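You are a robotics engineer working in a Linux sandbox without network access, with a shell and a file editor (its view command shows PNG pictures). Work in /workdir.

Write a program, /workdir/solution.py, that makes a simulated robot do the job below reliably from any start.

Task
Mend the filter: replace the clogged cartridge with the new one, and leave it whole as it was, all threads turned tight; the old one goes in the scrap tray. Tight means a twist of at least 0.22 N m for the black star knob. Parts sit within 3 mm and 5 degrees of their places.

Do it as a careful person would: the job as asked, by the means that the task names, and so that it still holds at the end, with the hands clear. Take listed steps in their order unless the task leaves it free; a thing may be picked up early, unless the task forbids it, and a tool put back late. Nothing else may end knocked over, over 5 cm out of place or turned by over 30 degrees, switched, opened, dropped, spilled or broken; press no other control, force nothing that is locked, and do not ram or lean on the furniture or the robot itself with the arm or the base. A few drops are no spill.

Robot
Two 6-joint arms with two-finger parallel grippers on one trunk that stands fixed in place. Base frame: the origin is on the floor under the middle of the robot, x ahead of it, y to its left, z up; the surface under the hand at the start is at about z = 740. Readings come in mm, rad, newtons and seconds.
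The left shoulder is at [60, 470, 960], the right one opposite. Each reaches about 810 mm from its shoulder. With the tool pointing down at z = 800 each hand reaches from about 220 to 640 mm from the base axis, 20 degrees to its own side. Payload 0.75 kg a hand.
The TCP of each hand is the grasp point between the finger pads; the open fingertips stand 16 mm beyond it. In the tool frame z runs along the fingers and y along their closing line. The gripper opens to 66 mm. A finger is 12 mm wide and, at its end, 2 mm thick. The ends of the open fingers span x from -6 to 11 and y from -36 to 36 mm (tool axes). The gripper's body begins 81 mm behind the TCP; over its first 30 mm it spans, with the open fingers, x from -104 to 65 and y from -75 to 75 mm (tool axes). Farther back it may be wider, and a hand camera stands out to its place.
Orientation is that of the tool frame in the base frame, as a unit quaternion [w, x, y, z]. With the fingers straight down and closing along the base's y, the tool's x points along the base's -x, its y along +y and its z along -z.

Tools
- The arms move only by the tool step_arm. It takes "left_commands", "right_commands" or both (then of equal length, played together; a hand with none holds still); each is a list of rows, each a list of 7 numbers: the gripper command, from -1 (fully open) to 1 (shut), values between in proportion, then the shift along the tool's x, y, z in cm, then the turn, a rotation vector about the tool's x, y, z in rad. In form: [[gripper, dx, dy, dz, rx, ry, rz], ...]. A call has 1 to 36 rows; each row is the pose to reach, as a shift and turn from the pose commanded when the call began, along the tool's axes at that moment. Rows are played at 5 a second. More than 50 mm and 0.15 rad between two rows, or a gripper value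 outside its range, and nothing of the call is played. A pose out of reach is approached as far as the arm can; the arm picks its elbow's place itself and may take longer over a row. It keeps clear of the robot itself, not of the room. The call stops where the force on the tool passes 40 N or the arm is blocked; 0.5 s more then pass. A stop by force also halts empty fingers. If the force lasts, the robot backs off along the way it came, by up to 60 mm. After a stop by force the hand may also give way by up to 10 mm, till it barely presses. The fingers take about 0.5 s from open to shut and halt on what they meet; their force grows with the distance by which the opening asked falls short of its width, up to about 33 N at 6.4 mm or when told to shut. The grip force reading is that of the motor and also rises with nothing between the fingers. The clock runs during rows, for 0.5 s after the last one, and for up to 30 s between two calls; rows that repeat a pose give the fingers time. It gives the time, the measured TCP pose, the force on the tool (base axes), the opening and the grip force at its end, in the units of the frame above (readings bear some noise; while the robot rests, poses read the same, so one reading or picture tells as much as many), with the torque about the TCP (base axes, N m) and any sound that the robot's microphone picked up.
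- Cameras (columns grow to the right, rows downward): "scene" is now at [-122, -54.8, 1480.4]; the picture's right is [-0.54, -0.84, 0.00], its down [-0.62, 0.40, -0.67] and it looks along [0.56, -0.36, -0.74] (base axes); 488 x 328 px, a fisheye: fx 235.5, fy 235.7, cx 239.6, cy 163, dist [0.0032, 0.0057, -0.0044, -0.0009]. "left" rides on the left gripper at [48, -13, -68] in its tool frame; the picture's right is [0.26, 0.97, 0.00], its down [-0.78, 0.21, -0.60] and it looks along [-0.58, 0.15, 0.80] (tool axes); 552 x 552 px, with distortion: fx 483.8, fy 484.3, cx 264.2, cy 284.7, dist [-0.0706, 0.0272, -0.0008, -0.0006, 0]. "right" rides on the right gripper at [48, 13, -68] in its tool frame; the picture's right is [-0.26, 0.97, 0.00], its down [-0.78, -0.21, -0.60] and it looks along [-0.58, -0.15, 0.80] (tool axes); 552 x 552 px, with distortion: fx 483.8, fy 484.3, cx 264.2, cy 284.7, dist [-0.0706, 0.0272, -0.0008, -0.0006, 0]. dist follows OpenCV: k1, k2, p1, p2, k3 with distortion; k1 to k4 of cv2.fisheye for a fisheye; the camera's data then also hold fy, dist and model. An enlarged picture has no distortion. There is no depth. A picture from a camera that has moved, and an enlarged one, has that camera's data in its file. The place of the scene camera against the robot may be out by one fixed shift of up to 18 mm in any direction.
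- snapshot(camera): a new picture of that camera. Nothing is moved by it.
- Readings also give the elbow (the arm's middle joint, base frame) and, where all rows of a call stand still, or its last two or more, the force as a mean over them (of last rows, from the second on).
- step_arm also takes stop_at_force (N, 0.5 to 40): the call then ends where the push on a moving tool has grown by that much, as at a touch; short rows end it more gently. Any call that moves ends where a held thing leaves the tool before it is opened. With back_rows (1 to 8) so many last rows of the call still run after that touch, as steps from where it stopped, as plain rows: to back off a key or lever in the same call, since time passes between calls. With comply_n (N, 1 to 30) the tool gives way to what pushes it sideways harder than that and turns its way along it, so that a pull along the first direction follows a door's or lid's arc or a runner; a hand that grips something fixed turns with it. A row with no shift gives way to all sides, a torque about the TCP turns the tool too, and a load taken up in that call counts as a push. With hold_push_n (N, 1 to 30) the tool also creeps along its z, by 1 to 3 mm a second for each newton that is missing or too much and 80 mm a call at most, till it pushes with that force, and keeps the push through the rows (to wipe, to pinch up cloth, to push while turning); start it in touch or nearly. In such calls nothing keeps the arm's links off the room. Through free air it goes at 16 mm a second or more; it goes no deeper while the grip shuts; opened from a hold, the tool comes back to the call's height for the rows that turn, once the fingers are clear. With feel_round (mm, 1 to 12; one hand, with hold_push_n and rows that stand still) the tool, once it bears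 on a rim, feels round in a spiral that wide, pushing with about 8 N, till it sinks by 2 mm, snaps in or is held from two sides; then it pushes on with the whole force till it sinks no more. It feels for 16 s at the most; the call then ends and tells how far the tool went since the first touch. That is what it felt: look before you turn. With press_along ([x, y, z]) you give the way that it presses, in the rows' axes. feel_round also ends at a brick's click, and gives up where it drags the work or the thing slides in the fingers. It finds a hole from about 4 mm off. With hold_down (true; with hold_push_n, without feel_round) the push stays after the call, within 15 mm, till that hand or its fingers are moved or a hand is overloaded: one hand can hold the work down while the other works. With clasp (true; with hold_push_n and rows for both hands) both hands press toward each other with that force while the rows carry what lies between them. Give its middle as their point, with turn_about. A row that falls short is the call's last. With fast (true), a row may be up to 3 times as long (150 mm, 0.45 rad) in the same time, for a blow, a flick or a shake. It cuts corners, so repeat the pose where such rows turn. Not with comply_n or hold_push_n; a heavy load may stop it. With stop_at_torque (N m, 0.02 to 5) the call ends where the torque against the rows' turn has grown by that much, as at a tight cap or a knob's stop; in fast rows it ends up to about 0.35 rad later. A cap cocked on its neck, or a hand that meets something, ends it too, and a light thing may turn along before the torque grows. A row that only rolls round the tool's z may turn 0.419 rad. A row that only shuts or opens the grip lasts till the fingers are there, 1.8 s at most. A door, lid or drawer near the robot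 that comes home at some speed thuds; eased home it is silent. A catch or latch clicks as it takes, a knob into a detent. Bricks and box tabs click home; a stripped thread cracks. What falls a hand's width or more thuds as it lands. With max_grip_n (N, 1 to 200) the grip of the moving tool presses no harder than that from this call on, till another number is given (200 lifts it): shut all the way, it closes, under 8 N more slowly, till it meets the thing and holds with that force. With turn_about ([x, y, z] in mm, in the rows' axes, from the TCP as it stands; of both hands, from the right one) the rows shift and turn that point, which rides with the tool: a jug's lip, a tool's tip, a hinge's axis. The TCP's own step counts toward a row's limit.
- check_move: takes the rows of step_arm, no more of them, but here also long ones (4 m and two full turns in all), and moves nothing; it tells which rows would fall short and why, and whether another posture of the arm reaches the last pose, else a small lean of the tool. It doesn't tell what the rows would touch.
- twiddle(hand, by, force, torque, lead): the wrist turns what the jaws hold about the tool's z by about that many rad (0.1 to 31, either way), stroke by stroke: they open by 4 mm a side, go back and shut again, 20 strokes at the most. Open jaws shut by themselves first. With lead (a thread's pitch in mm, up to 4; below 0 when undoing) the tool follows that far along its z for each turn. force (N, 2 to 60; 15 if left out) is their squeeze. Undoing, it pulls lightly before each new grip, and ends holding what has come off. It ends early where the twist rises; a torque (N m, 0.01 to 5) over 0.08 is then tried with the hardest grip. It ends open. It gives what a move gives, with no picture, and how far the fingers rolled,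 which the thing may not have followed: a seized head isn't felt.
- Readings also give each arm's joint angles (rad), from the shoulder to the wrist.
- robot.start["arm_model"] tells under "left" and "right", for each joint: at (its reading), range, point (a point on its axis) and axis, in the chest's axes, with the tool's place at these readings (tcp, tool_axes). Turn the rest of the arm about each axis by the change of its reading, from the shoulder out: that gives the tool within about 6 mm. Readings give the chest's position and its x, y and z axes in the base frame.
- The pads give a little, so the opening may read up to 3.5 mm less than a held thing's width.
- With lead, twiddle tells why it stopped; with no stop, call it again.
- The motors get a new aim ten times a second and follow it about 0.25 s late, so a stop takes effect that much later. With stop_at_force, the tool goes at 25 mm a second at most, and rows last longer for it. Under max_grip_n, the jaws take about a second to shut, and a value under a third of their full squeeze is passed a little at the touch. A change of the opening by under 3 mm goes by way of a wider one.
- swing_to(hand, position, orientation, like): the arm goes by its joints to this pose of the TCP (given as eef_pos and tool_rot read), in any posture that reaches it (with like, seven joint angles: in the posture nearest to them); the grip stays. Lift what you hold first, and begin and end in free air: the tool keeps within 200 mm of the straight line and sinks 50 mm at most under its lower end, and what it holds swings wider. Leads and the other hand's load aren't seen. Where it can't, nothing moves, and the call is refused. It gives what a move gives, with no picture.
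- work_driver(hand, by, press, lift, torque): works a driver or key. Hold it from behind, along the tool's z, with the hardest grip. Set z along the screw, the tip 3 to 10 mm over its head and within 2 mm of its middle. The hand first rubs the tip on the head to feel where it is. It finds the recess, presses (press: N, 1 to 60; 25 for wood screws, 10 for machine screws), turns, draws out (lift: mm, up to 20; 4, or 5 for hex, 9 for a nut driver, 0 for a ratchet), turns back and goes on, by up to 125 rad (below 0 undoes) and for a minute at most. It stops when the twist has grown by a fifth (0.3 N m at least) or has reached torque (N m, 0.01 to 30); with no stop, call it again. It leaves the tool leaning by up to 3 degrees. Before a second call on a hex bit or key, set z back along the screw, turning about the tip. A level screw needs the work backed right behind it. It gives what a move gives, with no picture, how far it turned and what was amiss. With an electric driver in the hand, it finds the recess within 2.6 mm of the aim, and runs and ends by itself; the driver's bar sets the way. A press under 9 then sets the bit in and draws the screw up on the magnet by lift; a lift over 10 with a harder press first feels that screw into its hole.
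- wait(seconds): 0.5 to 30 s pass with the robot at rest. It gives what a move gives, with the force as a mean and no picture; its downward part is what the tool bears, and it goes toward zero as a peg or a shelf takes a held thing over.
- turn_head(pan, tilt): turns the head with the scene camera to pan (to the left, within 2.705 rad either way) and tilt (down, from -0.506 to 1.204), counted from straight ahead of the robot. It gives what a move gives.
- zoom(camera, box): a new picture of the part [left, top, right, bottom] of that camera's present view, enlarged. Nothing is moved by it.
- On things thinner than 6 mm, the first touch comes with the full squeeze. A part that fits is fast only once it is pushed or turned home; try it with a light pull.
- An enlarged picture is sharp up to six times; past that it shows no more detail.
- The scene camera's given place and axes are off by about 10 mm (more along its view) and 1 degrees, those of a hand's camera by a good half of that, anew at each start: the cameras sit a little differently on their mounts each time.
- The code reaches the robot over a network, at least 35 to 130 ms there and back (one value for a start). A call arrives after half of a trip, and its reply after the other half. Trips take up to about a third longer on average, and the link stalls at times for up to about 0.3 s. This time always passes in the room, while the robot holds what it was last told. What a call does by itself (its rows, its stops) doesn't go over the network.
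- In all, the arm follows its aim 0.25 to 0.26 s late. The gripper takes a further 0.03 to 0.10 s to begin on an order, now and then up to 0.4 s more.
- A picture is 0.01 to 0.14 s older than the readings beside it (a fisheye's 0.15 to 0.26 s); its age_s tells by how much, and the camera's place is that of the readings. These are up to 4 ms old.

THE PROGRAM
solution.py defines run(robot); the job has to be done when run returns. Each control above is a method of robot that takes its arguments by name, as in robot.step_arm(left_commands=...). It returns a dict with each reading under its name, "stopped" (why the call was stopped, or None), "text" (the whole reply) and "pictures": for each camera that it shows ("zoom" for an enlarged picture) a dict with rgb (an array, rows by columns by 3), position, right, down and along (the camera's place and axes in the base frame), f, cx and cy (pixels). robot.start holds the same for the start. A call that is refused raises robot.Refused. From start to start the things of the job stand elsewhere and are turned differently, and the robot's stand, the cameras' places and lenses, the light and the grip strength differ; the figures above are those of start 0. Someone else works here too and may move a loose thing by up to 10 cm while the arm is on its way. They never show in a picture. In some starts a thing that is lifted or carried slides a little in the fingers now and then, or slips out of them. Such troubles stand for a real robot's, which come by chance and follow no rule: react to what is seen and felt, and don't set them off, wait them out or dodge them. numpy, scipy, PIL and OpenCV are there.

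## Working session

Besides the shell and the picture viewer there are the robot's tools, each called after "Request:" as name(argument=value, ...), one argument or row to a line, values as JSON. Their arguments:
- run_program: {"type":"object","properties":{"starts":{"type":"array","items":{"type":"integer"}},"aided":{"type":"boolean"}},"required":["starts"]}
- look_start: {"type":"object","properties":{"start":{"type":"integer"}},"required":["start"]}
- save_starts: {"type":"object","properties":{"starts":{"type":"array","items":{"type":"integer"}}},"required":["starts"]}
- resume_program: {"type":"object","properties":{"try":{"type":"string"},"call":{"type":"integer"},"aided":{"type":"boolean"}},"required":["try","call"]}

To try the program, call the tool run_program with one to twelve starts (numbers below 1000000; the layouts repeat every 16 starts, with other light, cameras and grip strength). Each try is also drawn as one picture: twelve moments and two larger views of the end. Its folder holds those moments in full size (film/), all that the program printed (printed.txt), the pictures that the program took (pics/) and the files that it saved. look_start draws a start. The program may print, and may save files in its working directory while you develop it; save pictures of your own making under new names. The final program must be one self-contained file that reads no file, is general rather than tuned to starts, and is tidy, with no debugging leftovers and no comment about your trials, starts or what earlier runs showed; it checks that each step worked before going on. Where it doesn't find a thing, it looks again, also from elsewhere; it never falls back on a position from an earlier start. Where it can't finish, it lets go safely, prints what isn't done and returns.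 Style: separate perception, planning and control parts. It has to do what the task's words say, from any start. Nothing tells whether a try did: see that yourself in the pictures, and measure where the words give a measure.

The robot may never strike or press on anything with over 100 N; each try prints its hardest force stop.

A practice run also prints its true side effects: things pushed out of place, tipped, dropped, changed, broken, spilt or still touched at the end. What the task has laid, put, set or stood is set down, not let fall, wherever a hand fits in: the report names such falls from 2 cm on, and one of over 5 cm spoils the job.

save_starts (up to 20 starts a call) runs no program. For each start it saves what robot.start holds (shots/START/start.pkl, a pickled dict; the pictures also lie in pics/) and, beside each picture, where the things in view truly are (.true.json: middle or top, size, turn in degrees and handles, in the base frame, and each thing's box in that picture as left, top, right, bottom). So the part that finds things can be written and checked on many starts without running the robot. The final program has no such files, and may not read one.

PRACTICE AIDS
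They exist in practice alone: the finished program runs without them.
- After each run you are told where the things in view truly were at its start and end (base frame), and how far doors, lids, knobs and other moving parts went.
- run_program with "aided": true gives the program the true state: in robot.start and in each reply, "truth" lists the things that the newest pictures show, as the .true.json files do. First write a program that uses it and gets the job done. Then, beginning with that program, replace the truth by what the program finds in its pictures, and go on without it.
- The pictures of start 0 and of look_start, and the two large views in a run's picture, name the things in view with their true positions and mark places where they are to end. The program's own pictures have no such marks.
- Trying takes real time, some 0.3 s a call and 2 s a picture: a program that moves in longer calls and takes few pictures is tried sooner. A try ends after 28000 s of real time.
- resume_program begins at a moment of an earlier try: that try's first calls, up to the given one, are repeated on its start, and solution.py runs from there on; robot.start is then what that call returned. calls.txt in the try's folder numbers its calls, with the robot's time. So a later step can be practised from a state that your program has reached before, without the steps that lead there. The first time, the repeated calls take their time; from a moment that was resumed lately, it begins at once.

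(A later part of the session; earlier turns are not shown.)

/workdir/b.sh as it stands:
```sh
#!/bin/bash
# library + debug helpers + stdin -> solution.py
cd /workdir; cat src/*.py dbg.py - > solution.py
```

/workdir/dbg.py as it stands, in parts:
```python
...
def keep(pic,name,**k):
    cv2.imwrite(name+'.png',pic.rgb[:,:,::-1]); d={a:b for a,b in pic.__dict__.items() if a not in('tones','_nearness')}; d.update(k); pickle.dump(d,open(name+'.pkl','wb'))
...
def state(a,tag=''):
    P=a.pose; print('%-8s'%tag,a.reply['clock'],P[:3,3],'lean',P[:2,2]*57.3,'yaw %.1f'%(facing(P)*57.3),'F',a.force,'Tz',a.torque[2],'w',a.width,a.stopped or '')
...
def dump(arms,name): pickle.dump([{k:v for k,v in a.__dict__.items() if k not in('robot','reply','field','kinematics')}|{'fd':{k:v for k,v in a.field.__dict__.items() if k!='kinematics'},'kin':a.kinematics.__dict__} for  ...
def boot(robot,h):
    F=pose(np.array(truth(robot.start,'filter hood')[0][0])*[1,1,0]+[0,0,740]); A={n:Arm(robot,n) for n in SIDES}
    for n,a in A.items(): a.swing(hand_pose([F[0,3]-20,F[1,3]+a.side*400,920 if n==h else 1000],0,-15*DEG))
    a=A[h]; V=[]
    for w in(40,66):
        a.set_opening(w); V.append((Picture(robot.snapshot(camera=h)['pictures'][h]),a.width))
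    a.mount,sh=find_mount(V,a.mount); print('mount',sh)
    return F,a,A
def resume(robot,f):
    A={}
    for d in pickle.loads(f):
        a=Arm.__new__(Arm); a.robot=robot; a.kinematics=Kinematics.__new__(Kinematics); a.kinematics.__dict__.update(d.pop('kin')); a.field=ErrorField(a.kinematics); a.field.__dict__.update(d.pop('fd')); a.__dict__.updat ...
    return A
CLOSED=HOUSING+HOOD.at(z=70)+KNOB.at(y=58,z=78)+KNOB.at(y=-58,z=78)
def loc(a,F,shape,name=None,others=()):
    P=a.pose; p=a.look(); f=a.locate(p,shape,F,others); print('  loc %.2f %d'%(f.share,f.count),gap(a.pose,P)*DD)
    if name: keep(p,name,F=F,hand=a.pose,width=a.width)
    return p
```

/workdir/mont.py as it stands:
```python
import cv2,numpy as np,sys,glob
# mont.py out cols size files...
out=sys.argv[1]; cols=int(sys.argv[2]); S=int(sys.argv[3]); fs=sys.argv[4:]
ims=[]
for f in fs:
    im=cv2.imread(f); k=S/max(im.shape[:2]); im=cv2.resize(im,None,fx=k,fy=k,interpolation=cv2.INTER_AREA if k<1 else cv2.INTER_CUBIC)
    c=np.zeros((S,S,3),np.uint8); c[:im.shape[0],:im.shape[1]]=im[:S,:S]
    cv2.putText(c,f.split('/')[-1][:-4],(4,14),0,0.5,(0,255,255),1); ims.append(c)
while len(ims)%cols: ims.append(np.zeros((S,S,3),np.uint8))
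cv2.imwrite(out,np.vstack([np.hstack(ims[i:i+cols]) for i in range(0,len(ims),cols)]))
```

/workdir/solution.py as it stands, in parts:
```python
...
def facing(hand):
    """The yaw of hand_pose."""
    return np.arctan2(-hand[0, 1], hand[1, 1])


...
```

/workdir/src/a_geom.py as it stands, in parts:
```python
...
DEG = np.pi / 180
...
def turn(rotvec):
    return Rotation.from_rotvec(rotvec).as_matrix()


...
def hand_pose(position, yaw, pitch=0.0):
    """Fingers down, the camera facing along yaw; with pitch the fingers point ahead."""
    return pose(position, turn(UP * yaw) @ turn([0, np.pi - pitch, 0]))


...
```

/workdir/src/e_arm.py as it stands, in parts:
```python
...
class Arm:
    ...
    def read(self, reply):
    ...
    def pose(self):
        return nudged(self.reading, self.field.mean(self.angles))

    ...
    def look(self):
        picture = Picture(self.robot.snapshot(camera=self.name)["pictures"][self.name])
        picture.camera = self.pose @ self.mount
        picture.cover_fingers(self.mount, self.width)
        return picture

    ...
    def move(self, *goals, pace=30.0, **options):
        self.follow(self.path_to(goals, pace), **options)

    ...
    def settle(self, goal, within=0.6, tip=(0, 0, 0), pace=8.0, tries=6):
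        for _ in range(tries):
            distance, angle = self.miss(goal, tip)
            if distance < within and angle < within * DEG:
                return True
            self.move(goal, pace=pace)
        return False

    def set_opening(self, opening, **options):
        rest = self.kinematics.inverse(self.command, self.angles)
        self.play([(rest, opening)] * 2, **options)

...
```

```bash
cd /workdir; ls runs; ls runs/009*; ls runs/008* ; diff solution.py <(cat src/*.py dbg.py) | head -80; cat runs/009*/printed.txt | head -100; ls shots/2 shots/2/pics; cat shots/2/pics/*scene.true.json
```

```text
002_start0
003_start2
004_start0
005_start0
005_start1
005_start11
005_start12
005_start13
005_start2
005_start26
005_start30
005_start4
005_start9
006_start2
007_start13
007_start2
007_start9
008_start2
009_start2
calls.txt
film
film.png
pics
printed.txt
solution.py
calls.txt
film
film.png
g0.pkl
g0.png
k0.pkl
k0.png
k115.pkl
k115.png
k135.pkl
k135.png
k99.pkl
k99.png
pics
printed.txt
solution.py
st.pkl
t0.pkl
t0.png
t1.pkl
t1.png
748,758d747
< def run(robot):
<     a=Arm(robot,'left'); a.swing(hand_pose([470,200,900],-90*DEG)); K=a.kinematics
<     q=K.inverse(a.command,a.angles); out={}
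<     for j in range(6):
<         L=[]; p0=a.reading; J=K.forward(a.angles)[1]; q=K.inverse(a.command,a.angles); q0=q.copy()
<         ds=[3]*14+[-3]*(14 if j not in(1,2) else 0)+([-30]+[-3]*16 if j==1 else [-10]+[-3]*14 if j==2 else [])
<         for d in ds:
<             q=q.copy(); q[j]+=d/1000; a.play([(q,66)])
<             e=gap(a.reading,p0); m=e[:3]@J[:3,j]/(J[:3,j]@J[:3,j]) if j<5 else e[3:]@J[3:,j]
<             L.append(((q[j]-q0[j])*1000,m*1000,a.reply['left_joint angles'][JOINTS[j]]*1000))
<         L=np.array(L); print('J',j); print(' '.join('%d:%.1f(%d)'%(l[0]+.01*np.sign(l[0]),l[1],l[2]-L[0,2]) for l in L))
J 0
3:-0.2(0) 6:0.3(0) 9:4.2(5) 12:6.3(7) 15:9.4(10) 18:13.1(14) 21:14.8(15) 24:17.9(19) 27:20.4(21) 30:22.9(22) 33:27.1(28) 36:29.4(29) 39:34.5(35) 42:36.3(36) 39:36.5(36) 36:34.4(35) 33:32.8(33) 30:27.5(28) 27:25.4(26) 24:23.4(24) 21:20.9(22) 18:17.9(19) 15:14.7(15) 12:11.7(12) 9:8.6(8) 6:5.8(7) 3:2.0(3) 0:-0.1(0)
J 1
3:-0.0(0) 6:0.8(1) 9:3.5(3) 12:9.6(8) 15:13.3(14) 18:13.5(14) 21:14.6(15) 24:21.8(22) 27:22.0(22) 30:22.7(22) 33:24.3(24) 36:28.9(27) 39:33.6(33) 42:36.1(34) 12:40.5(40) 9:40.1(40) 6:39.9(38) 3:39.7(38) 0:36.0(34) -3:35.4(34) -6:27.3(24) -9:25.6(22) -12:25.4(22) -15:22.8(20) -18:21.8(19) -21:15.7(14) -24:12.4(10) -27:11.8(8) -30:5.9(3) -33:5.5(3) -36:1.0(-2)
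J 2
3:-1.0(0) 6:-0.6(4) 9:3.1(11) 12:4.2(11) 15:4.1(11) 18:7.5(14) 21:14.1(23) 24:17.6(26) 27:17.2(26) 30:17.2(26) 33:20.0(30) 36:24.2(35) 39:24.6(35) 42:31.5(44) 32:32.2(46) 29:31.0(44) 26:24.6(37) 23:22.0(35) 20:19.5(33) 17:17.2(32) 14:9.6(23) 11:8.5(21) 8:2.0(16) 5:-1.1(12) 2:-2.0(12) -1:-7.2(7) -4:-8.1(7) -7:-11.7(4) -10:-14.0(2)
J 3
3:0.1(0) 6:1.8(2) 9:2.6(2) 12:2.8(2) 15:15.6(16) 18:15.7(18) 21:15.7(18) 24:16.1(18) 27:23.3(26) 30:23.6(26) 33:32.4(33) 36:32.6(33) 39:33.0(33) 42:39.4(40) 39:39.4(42) 36:39.1(40) 33:38.1(40) 30:26.9(30) 27:26.9(30) 24:27.2(30) 21:26.8(28) 18:12.9(18) 15:12.9(18) 12:12.9(18) 9:12.2(18) 6:5.7(11) 3:5.8(11) 0:-0.4(5)
J 4
3:-0.0(0) 6:-0.3(0) 9:3.0(6) 12:3.7(6) 15:4.8(7) 18:5.5(7) 21:5.9(7) 24:15.2(16) 27:15.6(16) 30:24.7(25) 33:26.9(28) 36:33.0(34) 39:33.0(34) 42:35.2(35) 39:37.7(39) 36:35.5(37) 33:35.5(37) 30:34.8(37) 27:33.1(37) 24:25.7(28) 21:25.3(28) 18:24.5(28) 15:14.5(20) 12:14.0(18) 9:12.2(18) 6:10.8(16) 3:3.5(9) 0:-1.1(4)
J 5
3:0.0(0) 6:8.5(7) 9:8.5(7) 12:14.1(13) 15:14.1(13) 18:14.1(14) 21:14.1(14) 24:17.0(16) 27:17.0(16) 30:33.9(34) 33:33.9(34) 36:33.9(34) 39:36.8(34) 42:36.8(34) 39:36.8(34) 36:36.8(34) 33:36.7(37) 30:36.7(35) 27:31.1(28) 24:31.1(28) 21:31.1(28) 18:28.3(25) 15:28.3(25) 12:22.6(20) 9:19.8(16) 6:14.1(13) 3:14.1(11) 0:9.9(7)
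shots/2:
pics
start.pkl

shots/2/pics:
000_left.json
000_left.png
000_left.true.json
000_right.json
000_right.png
000_right.true.json
000_scene.json
000_scene.png
000_scene.true.json
{"time_s": 0.0, "things": [{"name": "cartridge", "centre": [370.0, -196.0, 782.0], "size": [50.0, 50.0, 85.0], "yaw": -43.0, "tilt": 0, "foot_top_z": [740.0, 825.0], "box": [323, 148, 344, 173]}, {"name": "filter hood", "centre": [315.0, 20.0, 853.0], "size": [142.0, 72.0, 86.0], "yaw": -90.0, "tilt": 0, "foot_top_z": [810.0, 896.0], "box": [249, 137, 295, 170]}, {"name": "black star knob", "centre": [315.0, 78.0, 830.0], "size": [38.0, 37.0, 23.0], "yaw": -90.0, "tilt": 0, "foot_top_z": [818.0, 841.0], "box": [250, 144, 262, 155]}, {"name": "black star knob", "centre": [315.0, -38.0, 830.0], "size": [38.0, 37.0, 23.0], "yaw": -90.0, "tilt": 0, "foot_top_z": [818.0, 841.0], "box": [285, 150, 297, 162]}, {"name": "scrap", "top": [395.0, 270.0, 744.0], "size": [144.0, 104.0], "yaw": -90.0}, {"name": "scrap tray", "centre": [395.0, 270.0, 755.0], "size": [150.0, 110.0, 30.0], "yaw": -90.0, "tilt": 0, "foot_top_z": [740.0, 770.0], "box": [186, 118, 232, 150]}, {"name": "leaflet", "centre": [650.0, 29.0, 873.0], "size": [420.0, 193.0, 265.0], "yaw": -96.0, "tilt": 0, "foot_top_z": [740.0, 1005.0], "box": [228, 34, 350, 133]}]}
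```

View /workdir/start0/pics/000_scene.png

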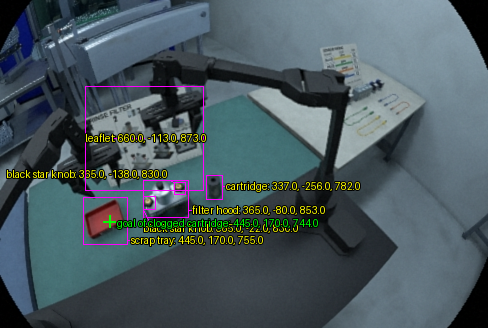

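```bash
cd /workdir; ls runs/00[2-4]*/pics runs/002*/ runs/003* runs/004*; ls tmp; cat runs/008*/printed.txt; tail -30 runs/008*/solution.py; cat runs/008*/calls.txt | tail -20
```

```text
runs/002_start0/:
calls.txt
film
film.png
leaf.png
leaf0.png
leaf1.png
leaf2.png
leaf3.png
pics
printed.txt
scene.png
solution.py
z0.png

runs/002_start0/pics:
000_left.json
000_left.png
000_right.json
000_right.png
000_scene.json
000_scene.png
004_scene.json
004_scene.png
005_zoom.json
005_zoom.png
007_right.json
007_right.png
008_zoom.json
008_zoom.png
009_zoom.json
009_zoom.png
010_zoom.json
010_zoom.png
011_zoom.json
011_zoom.png

runs/003_start2:
calls.txt
film
film.png
pics
printed.txt
s0.pkl
s0.png
solution.py
v0.pkl
v0.png
v1.pkl
v1.png
v2.pkl
v2.png
v3.pkl
v3.png
v4.pkl
v4.png
v5.pkl
v5.png
v6.pkl
v6.png

runs/003_start2/pics:
000_left.json
000_left.png
000_right.json
000_right.png
000_scene.json
000_scene.png
005_scene.json
005_scene.png
006_zoom.json
006_zoom.png
008_left.json
008_left.png
010_left.json
010_left.png
013_left.json
013_left.png
015_left.json
015_left.png
017_left.json
017_left.png
020_left.json
020_left.png
022_left.json
022_left.png

runs/004_start0:
calls.txt
f_left_00.pkl
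f_left_00.png
f_left_20.pkl
f_left_20.png
f_left_43.pkl
f_left_43.png
f_left_66.pkl
f_left_66.png
f_right_00.pkl
f_right_00.png
f_right_20.pkl
f_right_20.png
f_right_43.pkl
f_right_43.png
f_right_66.pkl
f_right_66.png
film
film.png
pics
printed.txt
solution.py

runs/004_start0/pics:
000_left.json
000_left.png
000_right.json
000_right.png
000_scene.json
000_scene.png
004_left.json
004_left.png
006_right.json
006_right.png
008_left.json
008_left.png
009_right.json
009_right.png
011_left.json
011_left.png
012_right.json
012_right.png
014_left.json
014_left.png
016_right.json
016_right.png
T1.pkl
a.png
f_left_00.png
f_left_20.png
f_left_43.png
f_left_66.png
f_right_00.png
f_right_20.png
f_right_43.png
f_right_66.png
fing.pkl
nom.pkl
o0.png
o1.png
o2.png
o3.png
o4.png
o5.png
o6.png
scenes.png
views.pkl
mount 1.0
         10.0 [255.8 169.9 961. ] lean [ 0.14 -0.21] yaw -60.3 F [-0.8  0.6 -0.9] Tz -0.01 w 66.0 
  loc 0.80 338 [ 3.59  2.46  1.14  1.87 -0.76  0.8 ]
         13.3 [314.97 160.43 910.29] lean [-0.17  0.1 ] yaw -89.7 F [ 1.2 -2.1  0.2] Tz -0.01 w 66.0 
  loc 0.90 314 [-0.28 -0.47 -0.56  0.05 -0.05 -0.19]
z135     18.3 [314.3   76.84 873.73] lean [0.02 0.31] yaw -90.0 F [ 0.1 -0.8 -0.4] Tz 0.01 w 52.1 
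z135     20.0 [314.58  76.45 873.9 ] lean [-0.07  0.08] yaw -90.2 F [ 2.2 -1.3 -0.1] Tz -0.04 w 52.1 
z135     21.6 [314.58  78.04 874.21] lean [0.09 0.07] yaw -90.0 F [ 0.7 -0.5 -0.8] Tz -0.02 w 52.1 
z135     23.3 [314.06  78.05 874.49] lean [-0.16 -0.  ] yaw -90.0 F [-2.2  2.1 -0.7] Tz 0.01 w 52.1 
  loc 0.76 247 [-0.31 -0.58  0.12  0.08  0.09  0.01]
z115     25.5 [316.56  76.52 855.79] lean [ 0.27 -0.2 ] yaw -90.1 F [ 0.  -0.3 -0.3] Tz -0.03 w 52.1 
z115     27.1 [314.29  77.84 852.83] lean [-0.2   0.45] yaw -90.0 F [-1.2  1.7 -1.7] Tz 0.06 w 52.1 
z115     28.9 [315.66  75.63 855.58] lean [ 0.12 -0.2 ] yaw -89.8 F [-0.5  0.7 -1.7] Tz 0.0 w 52.1 
z115     30.6 [315.28  77.14 855.21] lean [-0.04  0.13] yaw -90.0 F [ 0.4 -1.8  0.7] Tz -0.01 w 52.1 
  loc 0.74 209 [ 0.1   0.11 -0.05 -0.03 -0.05 -0.01]
z99      32.8 [315.15  77.97 839.33] lean [ 0.14 -0.09] yaw -89.9 F [-1.8  2.5 -0.1] Tz 0.03 w 52.1 
z99      34.6 [316.13  75.16 839.31] lean [ 0.13 -0.25] yaw -90.2 F [ 0.3 -1.2 -0.4] Tz -0.02 w 52.1 
z99      36.3 [315.86  76.97 839.54] lean [ 0.22 -0.01] yaw -90.2 F [ 0.4  0.4 -0.7] Tz 0.0 w 52.1 
z99      37.9 [314.67  77.98 838.16] lean [-0.01  0.23] yaw -89.7 F [-1.  2. -1.] Tz 0.01 w 52.1 
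  loc 0.71 208 [-0.21  0.12 -0.04 -0.01  0.03 -0.01]
[[ 0.52 -2.21  3.29  4.74  4.61  4.39]
 [-0.8  -2.36 -2.56  0.12 -5.33 -7.18]]
grip     47.6 [314.85  77.09 838.89] lean [ 0.03 -0.02] yaw -90.4 F [ 0.6  0.5 -0.2] Tz 0.03 w 35.6 
open     49.0 [314.85  76.99 838.99] lean [ 0.03 -0.02] yaw -90.4 F [ 0.6 -0.9  0.2] Tz -0.01 w 45.6 
tw       81.7 [314.08  78.21 844.88] lean [0.5 0.4] yaw -55.1 F [-0.2  0.9  0.6] Tz 0.01 w 54.9 it turns too hard, or the strokes slip, at about 1.93 N m
{'left_mean force': [-0.41, 0.69, 0.74], 'right_mean force': [0.44, 0.14, -0.15], 'fingers rolled': -2.094, 'strokes': 4}
[([315.0, 78.0, 830.0], 58.0, 0, [818.0, 842.0]), ([315.0, -38.0, 830.0], -90.0, 0, [818.0, 841.0])]
tw       94.2 [310.07  82.96 845.77] lean [0.57 1.92] yaw -49.9 F [-2.   3.3  0.3] Tz 0.0 w 54.9 it turns too hard, or the strokes slip, at about 1.81 N m
{'left_mean force': [-2.46, 3.84, 1.19], 'right_mean force': [0.22, 0.42, -0.03], 'fingers rolled': -0.105, 'strokes': 2}
[([315.0, 78.0, 830.0], 76.0, 0, [819.0, 842.0]), ([315.0, -38.0, 830.0], -90.0, 0, [818.0, 841.0])]
        a.set_opening(w); V.append((Picture(robot.snapshot(camera=h)['pictures'][h]),a.width))
    a.mount,sh=find_mount(V,a.mount); print('mount',sh)
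    return F,a,A
def resume(robot,f):
    A={}
    for d in pickle.loads(f):
        a=Arm.__new__(Arm); a.robot=robot; a.kinematics=Kinematics.__new__(Kinematics); a.kinematics.__dict__.update(d.pop('kin')); a.field=ErrorField(a.kinematics); a.field.__dict__.update(d.pop('fd')); a.__dict__.update(d); a.read(robot.start); A[a.name]=a
    return A
CLOSED=HOUSING+HOOD.at(z=70)+KNOB.at(y=58,z=78)+KNOB.at(y=-58,z=78)
def loc(a,F,shape,name=None,others=()):
    P=a.pose; p=a.look(); f=a.locate(p,shape,F,others); print('  loc %.2f %d'%(f.share,f.count),gap(a.pose,P)*DD)
    if name: keep(p,name,F=F,hand=a.pose,width=a.width)
    return p
def run(robot):
    F,a,A=boot(robot,'left'); f=F[:3,3]
    a.move(hand_pose(f+[-60,150,220],-60*DEG)); state(a); loc(a,F,CLOSED)
    a.move(hand_pose(f+[0,140,170],-90*DEG)); state(a); loc(a,F,CLOSED,'k0')
    for z in(135,115,99):
        G=hand_pose(f+[0,58-1,z],-90*DEG)
        if z==135: a.set_opening(52)
        for i in range(4):
            a.move(G,pace=10); state(a,'z%d'%z)
            if a.miss(G)[0]<0.5: break
        loc(a,F,CLOSED,'k%d'%z)
    print(a.learned*1000)
    a.settle(G); a.set_opening(0); state(a,'grip'); keep(a.look(),'g0')
    a.set_opening(46); state(a,'open')
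    dump(A.values(),'st.pkl')
    for i in range(2):
        r=robot.twiddle(hand='left',by=-3.14,force=30,lead=-1.25); a.read(r); state(a,'tw'); print({k:v for k,v in r.items() if k not in robot.start}); keep(a.look(),'t%d'%i); print(truth(robot.snapshot(camera='left'),'black star knob'))
21 30.8 s snapshot
22 32.8 s step_arm
23 34.6 s step_arm
24 36.3 s step_arm
25 37.9 s step_arm
26 38.0 s snapshot
27 39.8 s step_arm
28 41.5 s step_arm
29 43.1 s step_arm
30 44.7 s step_arm
31 46.4 s step_arm
32 47.6 s step_arm
33 47.7 s snapshot
34 49.0 s step_arm
35 81.7 s twiddle
36 81.8 s snapshot
37 82.0 s snapshot
38 94.2 s twiddle
39 94.4 s snapshot
40 94.5 s snapshot
```

```bash
cd /workdir; python mont.py tmp/a.png 3 520 runs/002_start0/leaf.png runs/002_start0/leaf1.png runs/002_start0/leaf2.png runs/008_start2/k0.png runs/008_start2/k99.png runs/008_start2/t1.png
```

```text
(no output)
```

View /workdir/tmp/a.png

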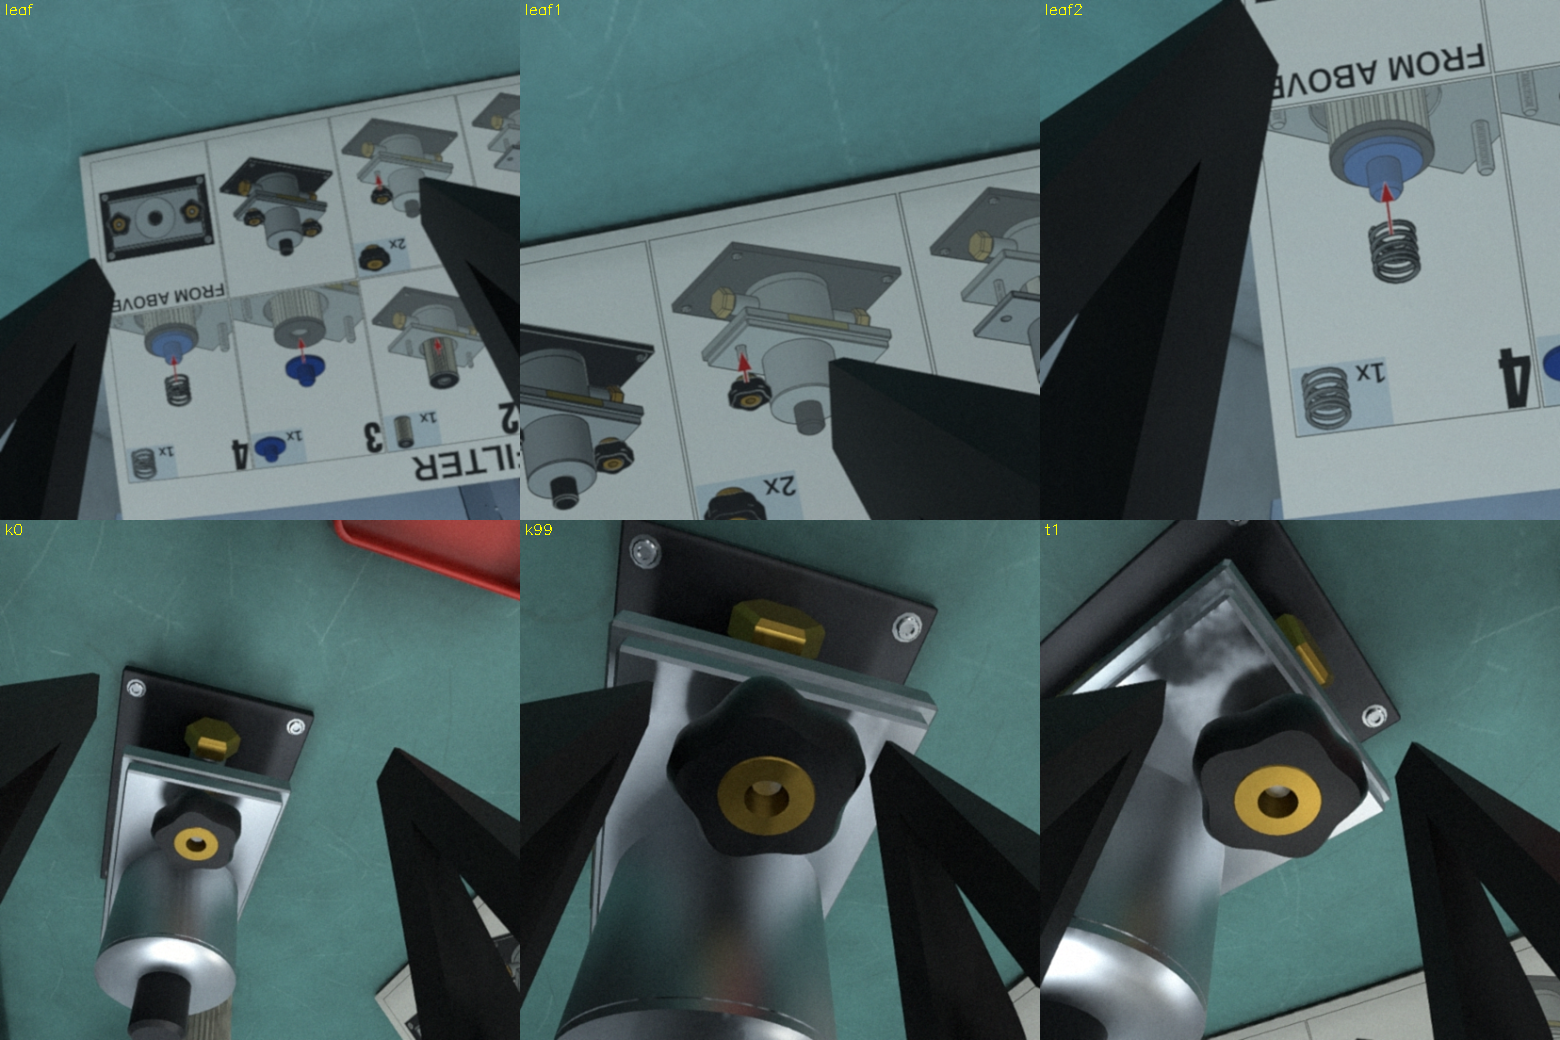

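```bash
cd /workdir; cat >> dbg.py <<'EOF'
def rollrows(a,seq,**o):
    """seq: (opening, roll, dz) relative to the current command"""
    rows=[[1-2*w/66,0,0,dz/10,0,0,r] for w,r,dz in seq]
    a.read(a.robot.step_arm(**{a.name+'_commands':rows},**o)); w,r,dz=seq[-1]
    a.command=a.command@pose((0,0,dz),turn([0,0,r])); a.opening=w
def tr(r,*names): return [(t['name'][:10],t['centre'],t['yaw'],t['tilt'],t['foot_top_z']) for t in r['truth'] if 'centre' in t and (not names or any(n in t['name'] for n in names))]
EOF
./b.sh <<'EOF'
def run(robot):
    t0=time.time()
    F,a,A=boot(robot,'left'); f=F[:3,3]
    a.move(hand_pose(f+[-60,150,220],-60*DEG)); state(a); loc(a,F,CLOSED)
    a.move(hand_pose(f+[0,140,170],-90*DEG)); state(a); loc(a,F,CLOSED)
    a.set_opening(48)
    for z in(125,103):
        G=hand_pose(f+[0,58,z],-90*DEG); a.move(G,pace=10); a.settle(G,1.0); state(a,'z%d'%z)
    rollrows(a,[(45,0.4,0)]); state(a)
    print('real',time.time()-t0)
    for i in range(8):
        seq=[]
        for k in range(6): seq+=[(0,0,-0.17*k),(0,-.4,-.17*k),(0,-.8,-.17*k),(45,-.8,-.17*k),(45,-.4,-.17*k-.17),(45,0,-.17*k-.17)]
        t0=time.time(); rollrows(a,seq); state(a,'s%d'%i); print('real',time.time()-t0,tr(a.reply,'knob','hood'))
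        if a.stopped: break
        if i%2==1:
            r=robot.snapshot(camera='left'); print('   ',tr(r,'knob','hood')); 
    print(a.reply['text'])
    dump(A.values(),'st.pkl')
EOF
```

```text
(no output)
```

Request:
run_program(
  starts=[2],
  aided=true,
)

```text
start 2: the program ran to its end; ended at 119 s after 26 calls; force stops 0; side effects: none; picture: runs/010_start2/film.png
truly, at the start (base frame, mm): cartridge middle [370.0, -196.0, 782.0], turned -43.0 degrees; filter hood middle [315.0, 20.0, 853.0], turned -90.0 degrees; black star knob middle [315.0, 78.0, 830.0], turned -90.0 degrees; black star knob middle [315.0, -38.0, 830.0], turned -90.0 degrees; scrap top [395.0, 270.0, 744.0], turned -90.0 degrees; scrap tray middle [395.0, 270.0, 755.0], turned -90.0 degrees; leaflet middle [650.0, 29.0, 873.0], turned -96.0 degrees
truly, at the end (base frame, mm): cartridge middle [370.0, -196.0, 782.0], turned -43.0 degrees; filter hood middle [315.0, 20.0, 853.0], turned -90.0 degrees; black star knob middle [315.0, 78.0, 835.0], turned -104.0 degrees; black star knob middle [315.0, -38.0, 830.0], turned -90.0 degrees; scrap top [395.0, 270.0, 744.0], turned -90.0 degrees; scrap tray middle [395.0, 270.0, 755.0], turned -90.0 degrees; leaflet middle [650.0, 29.0, 873.0], turned -96.0 degrees
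[818.0, 841.0])]
s4       82.0 [315.44  77.99 847.44] lean [0.1  0.13] yaw -112.3 F [ 0.5 -1.4  0.3] Tz 0.01 w 45.0 
real 13.081861019134521 [('filter hoo', [315.0, 20.0, 853.0], -90.0, 0, [810.0, 896.0]), ('black star', [315.0, 78.0, 833.0], 105.0, 0, [821.0, 844.0]), ('black star', [315.0, -38.0, 830.0], -90.0, 0, [818.0, 841.0])]
s5       93.9 [315.25  78.2  848.65] lean [0.11 0.14] yaw -112.3 F [ 1.  -1.  -0.1] Tz -0.01 w 44.6 
real 14.266528129577637 [('filter hoo', [315.0, 20.0, 853.0], -90.0, 0, [810.0, 896.0]), ('black star', [315.0, 78.0, 833.0], -85.0, 0, [822.0, 845.0]), ('black star', [315.0, -38.0, 830.0], -90.0, 0, [818.0, 841.0])]
    [('filter hoo', [315.0, 20.0, 853.0], -90.0, 0, [810.0, 896.0]), ('black star', [315.0, 78.0, 833.0], -85.0, 0, [822.0, 845.0]), ('black star', [315.0, -38.0, 830.0], -90.0, 0, [818.0, 841.0])]
s6       106.7 [315.24  78.1  849.23] lean [ 0.07 -0.02] yaw -112.6 F [ 1.6 -2.4  0.4] Tz 0.01 w 45.0 
real 12.660351991653442 [('filter hoo', [315.0, 20.0, 853.0], -90.0, 0, [810.0, 896.0]), ('black star', [315.0, 78.0, 834.0], 98.0, 0, [822.0, 846.0]), ('black star', [315.0, -38.0, 830.0], -90.0, 0, [818.0, 841.0])]
s7       118.4 [315.43  78.11 850.32] lean [-0.04 -0.08] yaw -113.0 F [ 0.3 -0.8 -0.2] Tz -0.02 w 45.3 
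real 16.21166443824768 [('filter hoo', [315.0, 20.0, 853.0], -90.0, 0, [810.0, 896.0]), ('black star', [315.0, 78.0, 835.0], -104.0, 0, [823.0, 846.0]), ('black star', [315.0, -38.0, 830.0], -90.0, 0, [818.0, 841.0])]
    [('filter hoo', [315.0, 20.0, 853.0], -90.0, 0, [810.0, 896.0]), ('black star', [315.0, 78.0, 835.0], -104.0, 0, [823.0, 846.0]), ('black star', [315.0, -38.0, 830.0], -90.0, 0, [818.0, 841.0])]
clock: 118.4
left_eef_pos: [313.0, 76.0, 850.1]
left_tool_rot: [0.01, 0.835, 0.55, -0.014]
left_ft_force: [0.3, -0.8, -0.2]
left_wrist_torque: [-0.02, -0.04, -0.02]
left_width: 45.3
left_gripper_force: 0.0
left_joint angles: [0.988, 0.517, 0.0, 1.546, 0.031, 1.059, -1.004]
left_elbow: [170.0, 302.8, 1191.1]
right_eef_pos: [294.6, -380.2, 996.1]
right_tool_rot: [-0.137, 0.002, 0.991, -0.002]
right_ft_force: [0.6, -0.1, 0.2]
right_wrist_torque: [0.02, 0.02, -0.01]
right_width: 66.0
right_gripper_force: 0.0
right_joint angles: [0.305, -0.155, 0.0, 1.986, 0.077, 1.574, 0.298]
right_elbow: [72.0, -465.8, 1265.9]
left joints allow a turn about the tool's z of: [1.92, -4.014]
chest position: [-0.0, 0.1, 960.0]
chest axes: [[1.0, 0.0, 0.0], [0.0, 1.0, 0.0], [0.0, 0.0, 1.0]]
head pan, tilt: [0.25, 1.002]
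```

```bash
cd /workdir; cut -c1-260 runs/010*/printed.txt | head -30; cat runs/010*/calls.txt | tail -14; python mont.py tmp/a.png 4 400 runs/010*/pics/0[12][0-9]_left.png
```

```text
mount 1.0
         10.0 [255.9 170.  961.2] lean [ 0.14 -0.21] yaw -60.1 F [-0.7  1.1 -0.6] Tz 0.0 w 66.0 
  loc 0.80 337 [ 3.45  2.18  1.38  1.9  -0.84  0.74]
         13.2 [314.3  161.26 909.54] lean [-0.18  0.21] yaw -89.7 F [-2.1  2.7 -1.3] Tz 0.0 w 66.0 
  loc 0.90 311 [-0.18 -0.2  -0.66 -0.04  0.05 -0.15]
z125     18.2 [314.73  77.66 864.38] lean [-0.09  0.18] yaw -89.8 F [-0.3 -0.4 -0.7] Tz -0.02 w 48.0 
z103     20.2 [315.69  78.3  842.66] lean [ 0.01 -0.01] yaw -90.1 F [-1.2  0.1 -1.1] Tz -0.02 w 48.0 
         21.1 [315.85  78.08 842.71] lean [ 0.01 -0.19] yaw -112.4 F [ 1.  -1.6  0.1] Tz 0.0 w 45.0 
real 30.786689281463623
s0       32.9 [315.18  77.78 843.62] lean [ 0.06 -0.03] yaw -112.3 F [-0.2 -0.8 -1.1] Tz 0.02 w 45.0 
real 26.58532953262329 [('filter hoo', [315.0, 20.0, 853.0], -90.0, 0, [810.0, 896.0]), ('black star', [315.0, 78.0, 830.0], 61.0, 0, [818.0, 842.0]), ('black star', [315.0, -38.0, 830.0], -90.0, 0, [818.0, 841.0])]
s1       45.1 [315.39  78.09 844.52] lean [ 0.06 -0.03] yaw -112.3 F [ 1.5 -0.8 -0.5] Tz -0.03 w 45.3 
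real 28.847283363342285 [('filter hoo', [315.0, 20.0, 853.0], -90.0, 0, [810.0, 896.0]), ('black star', [315.0, 78.0, 831.0], -101.0, 0, [819.0, 842.0]), ('black star', [315.0, -38.0, 830.0], -90.0, 0, [818.0, 841.0])]
    [('filter hoo', [315.0, 20.0, 853.0], -90.0, 0, [810.0, 896.0]), ('black star', [315.0, 78.0, 831.0], -101.0, 0, [819.0, 842.0]), ('black star', [315.0, -38.0, 830.0], -90.0, 0, [818.0, 841.0])]
s2       57.4 [315.29  77.59 845.41] lean [-0.04 -0.09] yaw -112.7 F [ 1.5  0.  -0.7] Tz 0.01 w 45.3 
real 22.927363872528076 [('filter hoo', [315.0, 20.0, 853.0], -90.0, 0, [810.0, 896.0]), ('black star', [315.0, 78.0, 831.0], 83.0, 0, [820.0, 843.0]), ('black star', [315.0, -38.0, 830.0], -90.0, 0, [818.0, 841.0])]
s3       69.7 [315.82  78.39 846.54] lean [0.1  0.13] yaw -112.3 F [ 1.  -0.4 -1. ] Tz -0.03 w 45.6 
real 16.4793381690979 [('filter hoo', [315.0, 20.0, 853.0], -90.0, 0, [810.0, 896.0]), ('black star', [315.0, 78.0, 832.0], -87.0, 0, [820.0, 844.0]), ('black star', [315.0, -38.0, 830.0], -90.0, 0, [818.0, 841.0])]
    [('filter hoo', [315.0, 20.0, 853.0], -90.0, 0, [810.0, 896.0]), ('black star', [315.0, 78.0, 832.0], -87.0, 0, [820.0, 844.0]), ('black star', [315.0, -38.0, 830.0], -90.0, 0, [818.0, 841.0])]
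s4       82.0 [315.44  77.99 847.44] lean [0.1  0.13] yaw -112.3 F [ 0.5 -1.4  0.3] Tz 0.01 w 45.0 
real 13.081861019134521 [('filter hoo', [315.0, 20.0, 853.0], -90.0, 0, [810.0, 896.0]), ('black star', [315.0, 78.0, 833.0], 105.0, 0, [821.0, 844.0]), ('black star', [315.0, -38.0, 830.0], -90.0, 0, [818.0, 841.0])]
s5       93.9 [315.25  78.2  848.65] lean [0.11 0.14] yaw -112.3 F [ 1.  -1.  -0.1] Tz -0.01 w 44.6 
real 14.266528129577637 [('filter hoo', [315.0, 20.0, 853.0], -90.0, 0, [810.0, 896.0]), ('black star', [315.0, 78.0, 833.0], -85.0, 0, [822.0, 845.0]), ('black star', [315.0, -38.0, 830.0], -90.0, 0, [818.0, 841.0])]
    [('filter hoo', [315.0, 20.0, 853.0], -90.0, 0, [810.0, 896.0]), ('black star', [315.0, 78.0, 833.0], -85.0, 0, [822.0, 845.0]), ('black star', [315.0, -38.0, 830.0], -90.0, 0, [818.0, 841.0])]
s6       106.7 [315.24  78.1  849.23] lean [ 0.07 -0.02] yaw -112.6 F [ 1.6 -2.4  0.4] Tz 0.01 w 45.0 
real 12.660351991653442 [('filter hoo', [315.0, 20.0, 853.0], -90.0, 0, [810.0, 896.0]), ('black star', [315.0, 78.0, 834.0], 98.0, 0, [822.0, 846.0]), ('black star', [315.0, -38.0, 830.0], -90.0, 0, [818.0, 841.0])]
s7       118.4 [315.43  78.11 850.32] lean [-0.04 -0.08] yaw -113.0 F [ 0.3 -0.8 -0.2] Tz -0.02 w 45.3 
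real 16.21166443824768 [('filter hoo', [315.0, 20.0, 853.0], -90.0, 0, [810.0, 896.0]), ('black star', [315.0, 78.0, 835.0], -104.0, 0, [823.0, 846.0]), ('black star', [315.0, -38.0, 830.0], -90.0, 0, [818.0, 841.0])]
    [('filter hoo', [315.0, 20.0, 853.0], -90.0, 0, [810.0, 896.0]), ('black star', [315.0, 78.0, 835.0], -104.0, 0, [823.0, 846.0]), ('black star', [315.0, -38.0, 830.0], -90.0, 0, [818.0, 841.0])]
clock: 118.4
13 20.2 s step_arm
14 21.1 s step_arm
15 32.9 s step_arm
16 45.1 s step_arm
17 45.3 s snapshot
18 57.4 s step_arm
19 69.7 s step_arm
20 69.8 s snapshot
21 82.0 s step_arm
22 93.9 s step_arm
23 94.0 s snapshot
24 106.7 s step_arm
25 118.4 s step_arm
26 118.6 s snapshot
```

View /workdir/tmp/a.png

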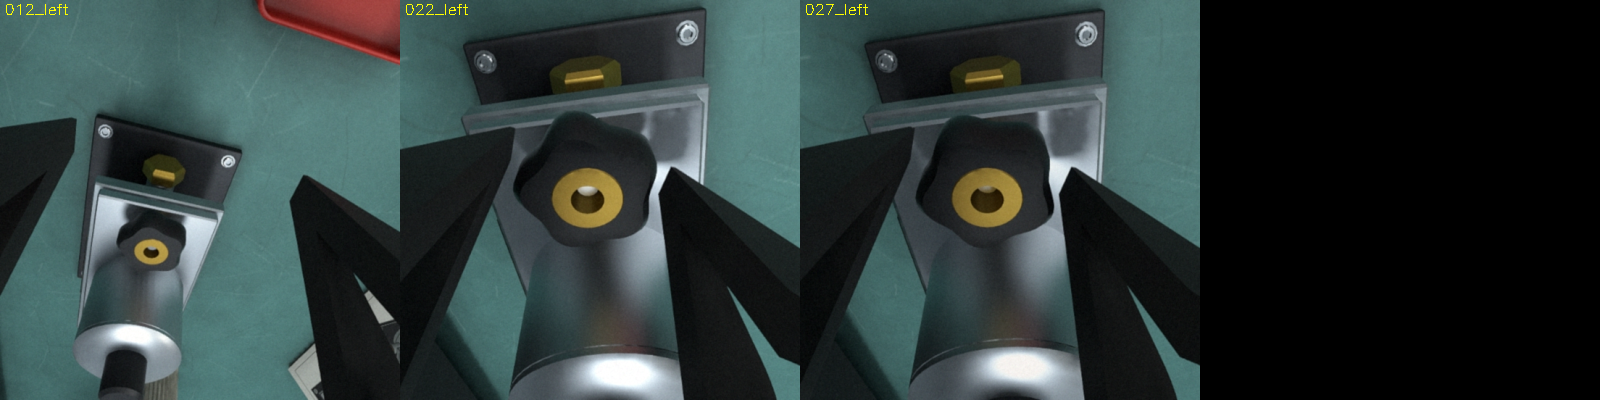

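```bash
cd /workdir; cat > r.sh <<'EOF'
#!/bin/bash
# like b.sh, with ST = bytes of a dumped state file
cd /workdir; (cat src/*.py dbg.py; python -c "print('ST=',repr(open('$1','rb').read()))"; cat -) > solution.py
EOF
chmod +x r.sh; ./r.sh runs/010_start2/st.pkl <<'EOF'
def ky(a): return [t['yaw'] for t in a.reply['truth'] if 'knob' in t['name'] and t['centre'][1]>20][0]
def run(robot):
    A=resume(robot,ST); a=A['left']
    rollrows(a,[(45,0,2.5)]); state(a)
    for k in range(5):
        L=[ky(a)]
        for seq in ([(0,0,0)],[(0,-.4,0),(0,-.8,0)],[(45,0,0)],[(45,.4,0),(45,.8,-.15)]):
            rollrows(a,seq); L+=[ky(a),'(%.1f %.1f)'%(a.width,facing(a.pose)*57.3)]
        print(*L)
    V={'hold after turn':[(0,0),(0,-.4),(0,-.8),(0,-.8),(45,-.8),(45,-.4),(45,0)],
       'hold both':[(0,0),(0,-.4),(0,-.8),(0,-.8),(45,-.8),(45,-.4),(45,0),(45,0)],
       'hold back':[(0,0),(0,-.4),(0,-.8),(45,-.8),(45,-.4),(45,0),(45,0)],
       'w30':[(30,0),(30,-.4),(30,-.8),(30,-.8),(43,-.8),(43,-.4),(43,0),(43,0)]}
    for n,v in V.items():
        y=ky(a); t=a.reply['clock']; t0=time.time()
        rollrows(a,[(w,r,-.12*k) for k in range(4) for w,r in v]); print(n,(ky(a)-y)%360/4,(a.reply['clock']-t)/4,time.time()-t0)
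    dump(A.values(),'st.pkl')
EOF
```

```text
(no output)
```

Request:
resume_program(
  try="010_start2",
  call=26,
  aided=true,
)

```text
start 2: the program ran to its end; ended at 180 s after 25 calls; force stops 0; side effects: none; picture: runs/011_start2/film.png
truly, at the start (base frame, mm): cartridge middle [370.0, -196.0, 782.0], turned -43.0 degrees; filter hood middle [315.0, 20.0, 853.0], turned -90.0 degrees; black star knob middle [315.0, 78.0, 830.0], turned -90.0 degrees; black star knob middle [315.0, -38.0, 830.0], turned -90.0 degrees; scrap top [395.0, 270.0, 744.0], turned -90.0 degrees; scrap tray middle [395.0, 270.0, 755.0], turned -90.0 degrees; leaflet middle [650.0, 29.0, 873.0], turned -96.0 degrees
truly, at the end (base frame, mm): cartridge middle [370.0, -196.0, 782.0], turned -43.0 degrees; filter hood middle [315.0, 20.0, 853.0], turned -90.0 degrees; black star knob middle [315.0, 78.0, 837.0], turned 58.0 degrees; black star knob middle [315.0, -38.0, 830.0], turned -90.0 degrees; scrap top [395.0, 270.0, 744.0], turned -90.0 degrees; scrap tray middle [395.0, 270.0, 755.0], turned -90.0 degrees; leaflet middle [650.0, 29.0, 873.0], turned -96.0 degrees
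         119.5 [315.24  78.41 850.22] lean [-0.1   0.02] yaw -113.0 F [-0.7  0.6 -0.1] Tz 0.0 w 45.3 
-104.0 -104.0 (36.6 -113.0) -59.0 (36.6 -68.0) -59.0 (44.6 -67.2) -59.0 (44.6 -112.7)
-59.0 -58.0 (37.2 -113.2) -13.0 (37.2 -68.1) -13.0 (45.3 -67.5) -13.0 (45.3 -112.6)
-13.0 -11.0 (36.3 -113.3) 34.0 (36.3 -68.4) 34.0 (45.3 -67.1) 34.0 (45.3 -112.6)
34.0 35.0 (35.6 -113.0) 79.0 (35.6 -68.0) 80.0 (45.0 -67.2) 80.0 (45.0 -112.7)
80.0 80.0 (37.2 -113.1) 125.0 (37.2 -68.1) 126.0 (45.0 -67.2) 126.0 (45.0 -112.6)
hold after turn 44.75 2.299999999999997 8.910399436950684
hold both 42.25 2.4250000000000043 8.74782681465149
hold back 33.75 2.299999999999997 10.62577748298645
w30 42.25 2.375 13.23171591758728
```

```bash
cd /workdir; ./r.sh runs/011_start2/st.pkl <<'EOF'
def kt(a): return [(t['centre'],t['yaw'],t['tilt'],t['foot_top_z']) for t in a.reply['truth'] if 'knob' in t['name'] and t['centre'][1]>20]
def run(robot):
    A=resume(robot,ST); a=A['left']
    v=[(0,0),(0,-.4),(0,-.8),(0,-.8),(45,-.8),(45,-.4),(45,0)]
    for i in range(16):
        rollrows(a,[(w,r,-.155*(k+(j>3))) for k in range(5) for j,(w,r) in enumerate(v)]); state(a); print(kt(a))
        dump(A.values(),'st%d.pkl'%i)
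        if i%3==0 or i>9: keep(a.look(),'k%d'%i)
        if a.stopped or kt(a)[0][2]>3: break
EOF
```

```text
(no output)
```

Request:
resume_program(
  try="011_start2",
  call=51,
  aided=true,
)

```text
start 2: the program ran to its end; ended at 361 s after 26 calls; force stops 0; side effects: none; picture: runs/012_start2/film.png
truly, at the start (base frame, mm): cartridge middle [370.0, -196.0, 782.0], turned -43.0 degrees; filter hood middle [315.0, 20.0, 853.0], turned -90.0 degrees; black star knob middle [315.0, 78.0, 830.0], turned -90.0 degrees; black star knob middle [315.0, -38.0, 830.0], turned -90.0 degrees; scrap top [395.0, 270.0, 744.0], turned -90.0 degrees; scrap tray middle [395.0, 270.0, 755.0], turned -90.0 degrees; leaflet middle [650.0, 29.0, 873.0], turned -96.0 degrees
truly, at the end (base frame, mm): cartridge middle [370.0, -196.0, 782.0], turned -43.0 degrees; filter hood middle [315.0, 20.0, 853.0], turned -90.0 degrees; black star knob middle [315.0, 78.0, 837.0], turned -116.0 degrees; black star knob middle [315.0, -38.0, 830.0], turned -90.0 degrees; scrap top [395.0, 270.0, 744.0], turned -90.0 degrees; scrap tray middle [395.0, 270.0, 755.0], turned -90.0 degrees; leaflet middle [650.0, 29.0, 873.0], turned -96.0 degrees
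         190.9 [315.85  77.99 852.71] lean [ 0.26 -0.31] yaw -112.4 F [-0.7 -0.4  0.4] Tz -0.01 w 45.0 
[([315.0, 78.0, 837.0], -80.0, 0, [825.0, 849.0])]
         202.2 [315.35  77.7  853.  ] lean [ 0.1  -0.27] yaw -112.3 F [-1.4  0.3 -0.9] Tz 0.02 w 45.0 
[([315.0, 78.0, 837.0], 142.0, 0, [825.0, 849.0])]
         213.3 [315.57  77.9  853.82] lean [ 0.2  -0.21] yaw -112.6 F [-0.8  0.  -1.5] Tz 0.03 w 45.0 
[([315.0, 78.0, 837.0], -4.0, 0, [825.0, 849.0])]
         224.7 [315.37  78.6  854.12] lean [ 0.14 -0.11] yaw -112.3 F [ 0.1 -0.1 -0.1] Tz 0.01 w 44.6 
[([315.0, 78.0, 837.0], -141.0, 0, [825.0, 849.0])]
         236.7 [315.38  77.91 855.31] lean [ 0.04 -0.17] yaw -112.5 F [ 1.  -1.   0.2] Tz 0.02 w 45.3 
[([315.0, 78.0, 837.0], 82.0, 0, [825.0, 849.0])]
         247.5 [315.39  78.   855.82] lean [ 0.2 -0.2] yaw -112.7 F [-0.7  0.5  0.2] Tz 0.03 w 45.3 
[([315.0, 78.0, 837.0], -64.0, 0, [825.0, 849.0])]
         258.7 [315.29  78.12 856.11] lean [ 0.04 -0.17] yaw -112.4 F [ 0.9 -1.1 -0.4] Tz 0.01 w 44.6 
[([315.0, 78.0, 837.0], 144.0, 0, [825.0, 849.0])]
         269.7 [315.5   78.41 857.03] lean [ 0.14 -0.11] yaw -112.5 F [-0.8  0.8 -1.2] Tz -0.02 w 45.0 
[([315.0, 78.0, 837.0], -4.0, 0, [825.0, 849.0])]
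         280.9 [315.8   77.62 857.81] lean [ 0.11 -0.27] yaw -112.4 F [ 2.2 -2.3  0.4] Tz -0.02 w 44.6 
[([315.0, 78.0, 837.0], -144.0, 0, [825.0, 849.0])]
         291.9 [315.52  78.33 858.92] lean [-0.02 -0.07] yaw -112.5 F [-1.1  2.6 -0.4] Tz -0.02 w 44.6 
[([315.0, 78.0, 837.0], 72.0, 0, [825.0, 849.0])]
         303.9 [315.23  78.33 859.32] lean [-0.02 -0.07] yaw -112.9 F [ 0.3 -0.6 -0.9] Tz 0.0 w 44.6 
[([315.0, 78.0, 837.0], -70.0, 0, [825.0, 849.0])]
         315.4 [315.05  78.53 860.34] lean [0.03 0.09] yaw -112.4 F [ 0.8 -0.8  0.3] Tz 0.0 w 45.0 
[([315.0, 78.0, 837.0], 153.0, 0, [825.0, 849.0])]
         326.5 [315.65  78.53 861.03] lean [ 0.08 -0.  ] yaw -112.8 F [-1.6  0.5 -0.4] Tz 0.02 w 44.6 
[([315.0, 78.0, 837.0], 3.0, 0, [825.0, 849.0])]
         338.0 [315.15  78.33 861.72] lean [-0.01 -0.07] yaw -112.5 F [ 0.1  0.2 -0.9] Tz -0.05 w 44.6 
[([315.0, 78.0, 837.0], -142.0, 0, [825.0, 849.0])]
         349.4 [315.85  78.44 862.52] lean [ 0.05 -0.16] yaw -112.8 F [-0.1  0.6 -0.5] Tz -0.02 w 44.6 
[([315.0, 78.0, 837.0], 74.0, 0, [825.0, 849.0])]
         360.8 [314.46  80.24 862.14] lean [-0.13  0.12] yaw -112.3 F [-1.7  2.8 -1.2] Tz -0.02 w 45.3 
[([315.0, 78.0, 837.0], -116.0, 0, [826.0, 849.0])]
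```

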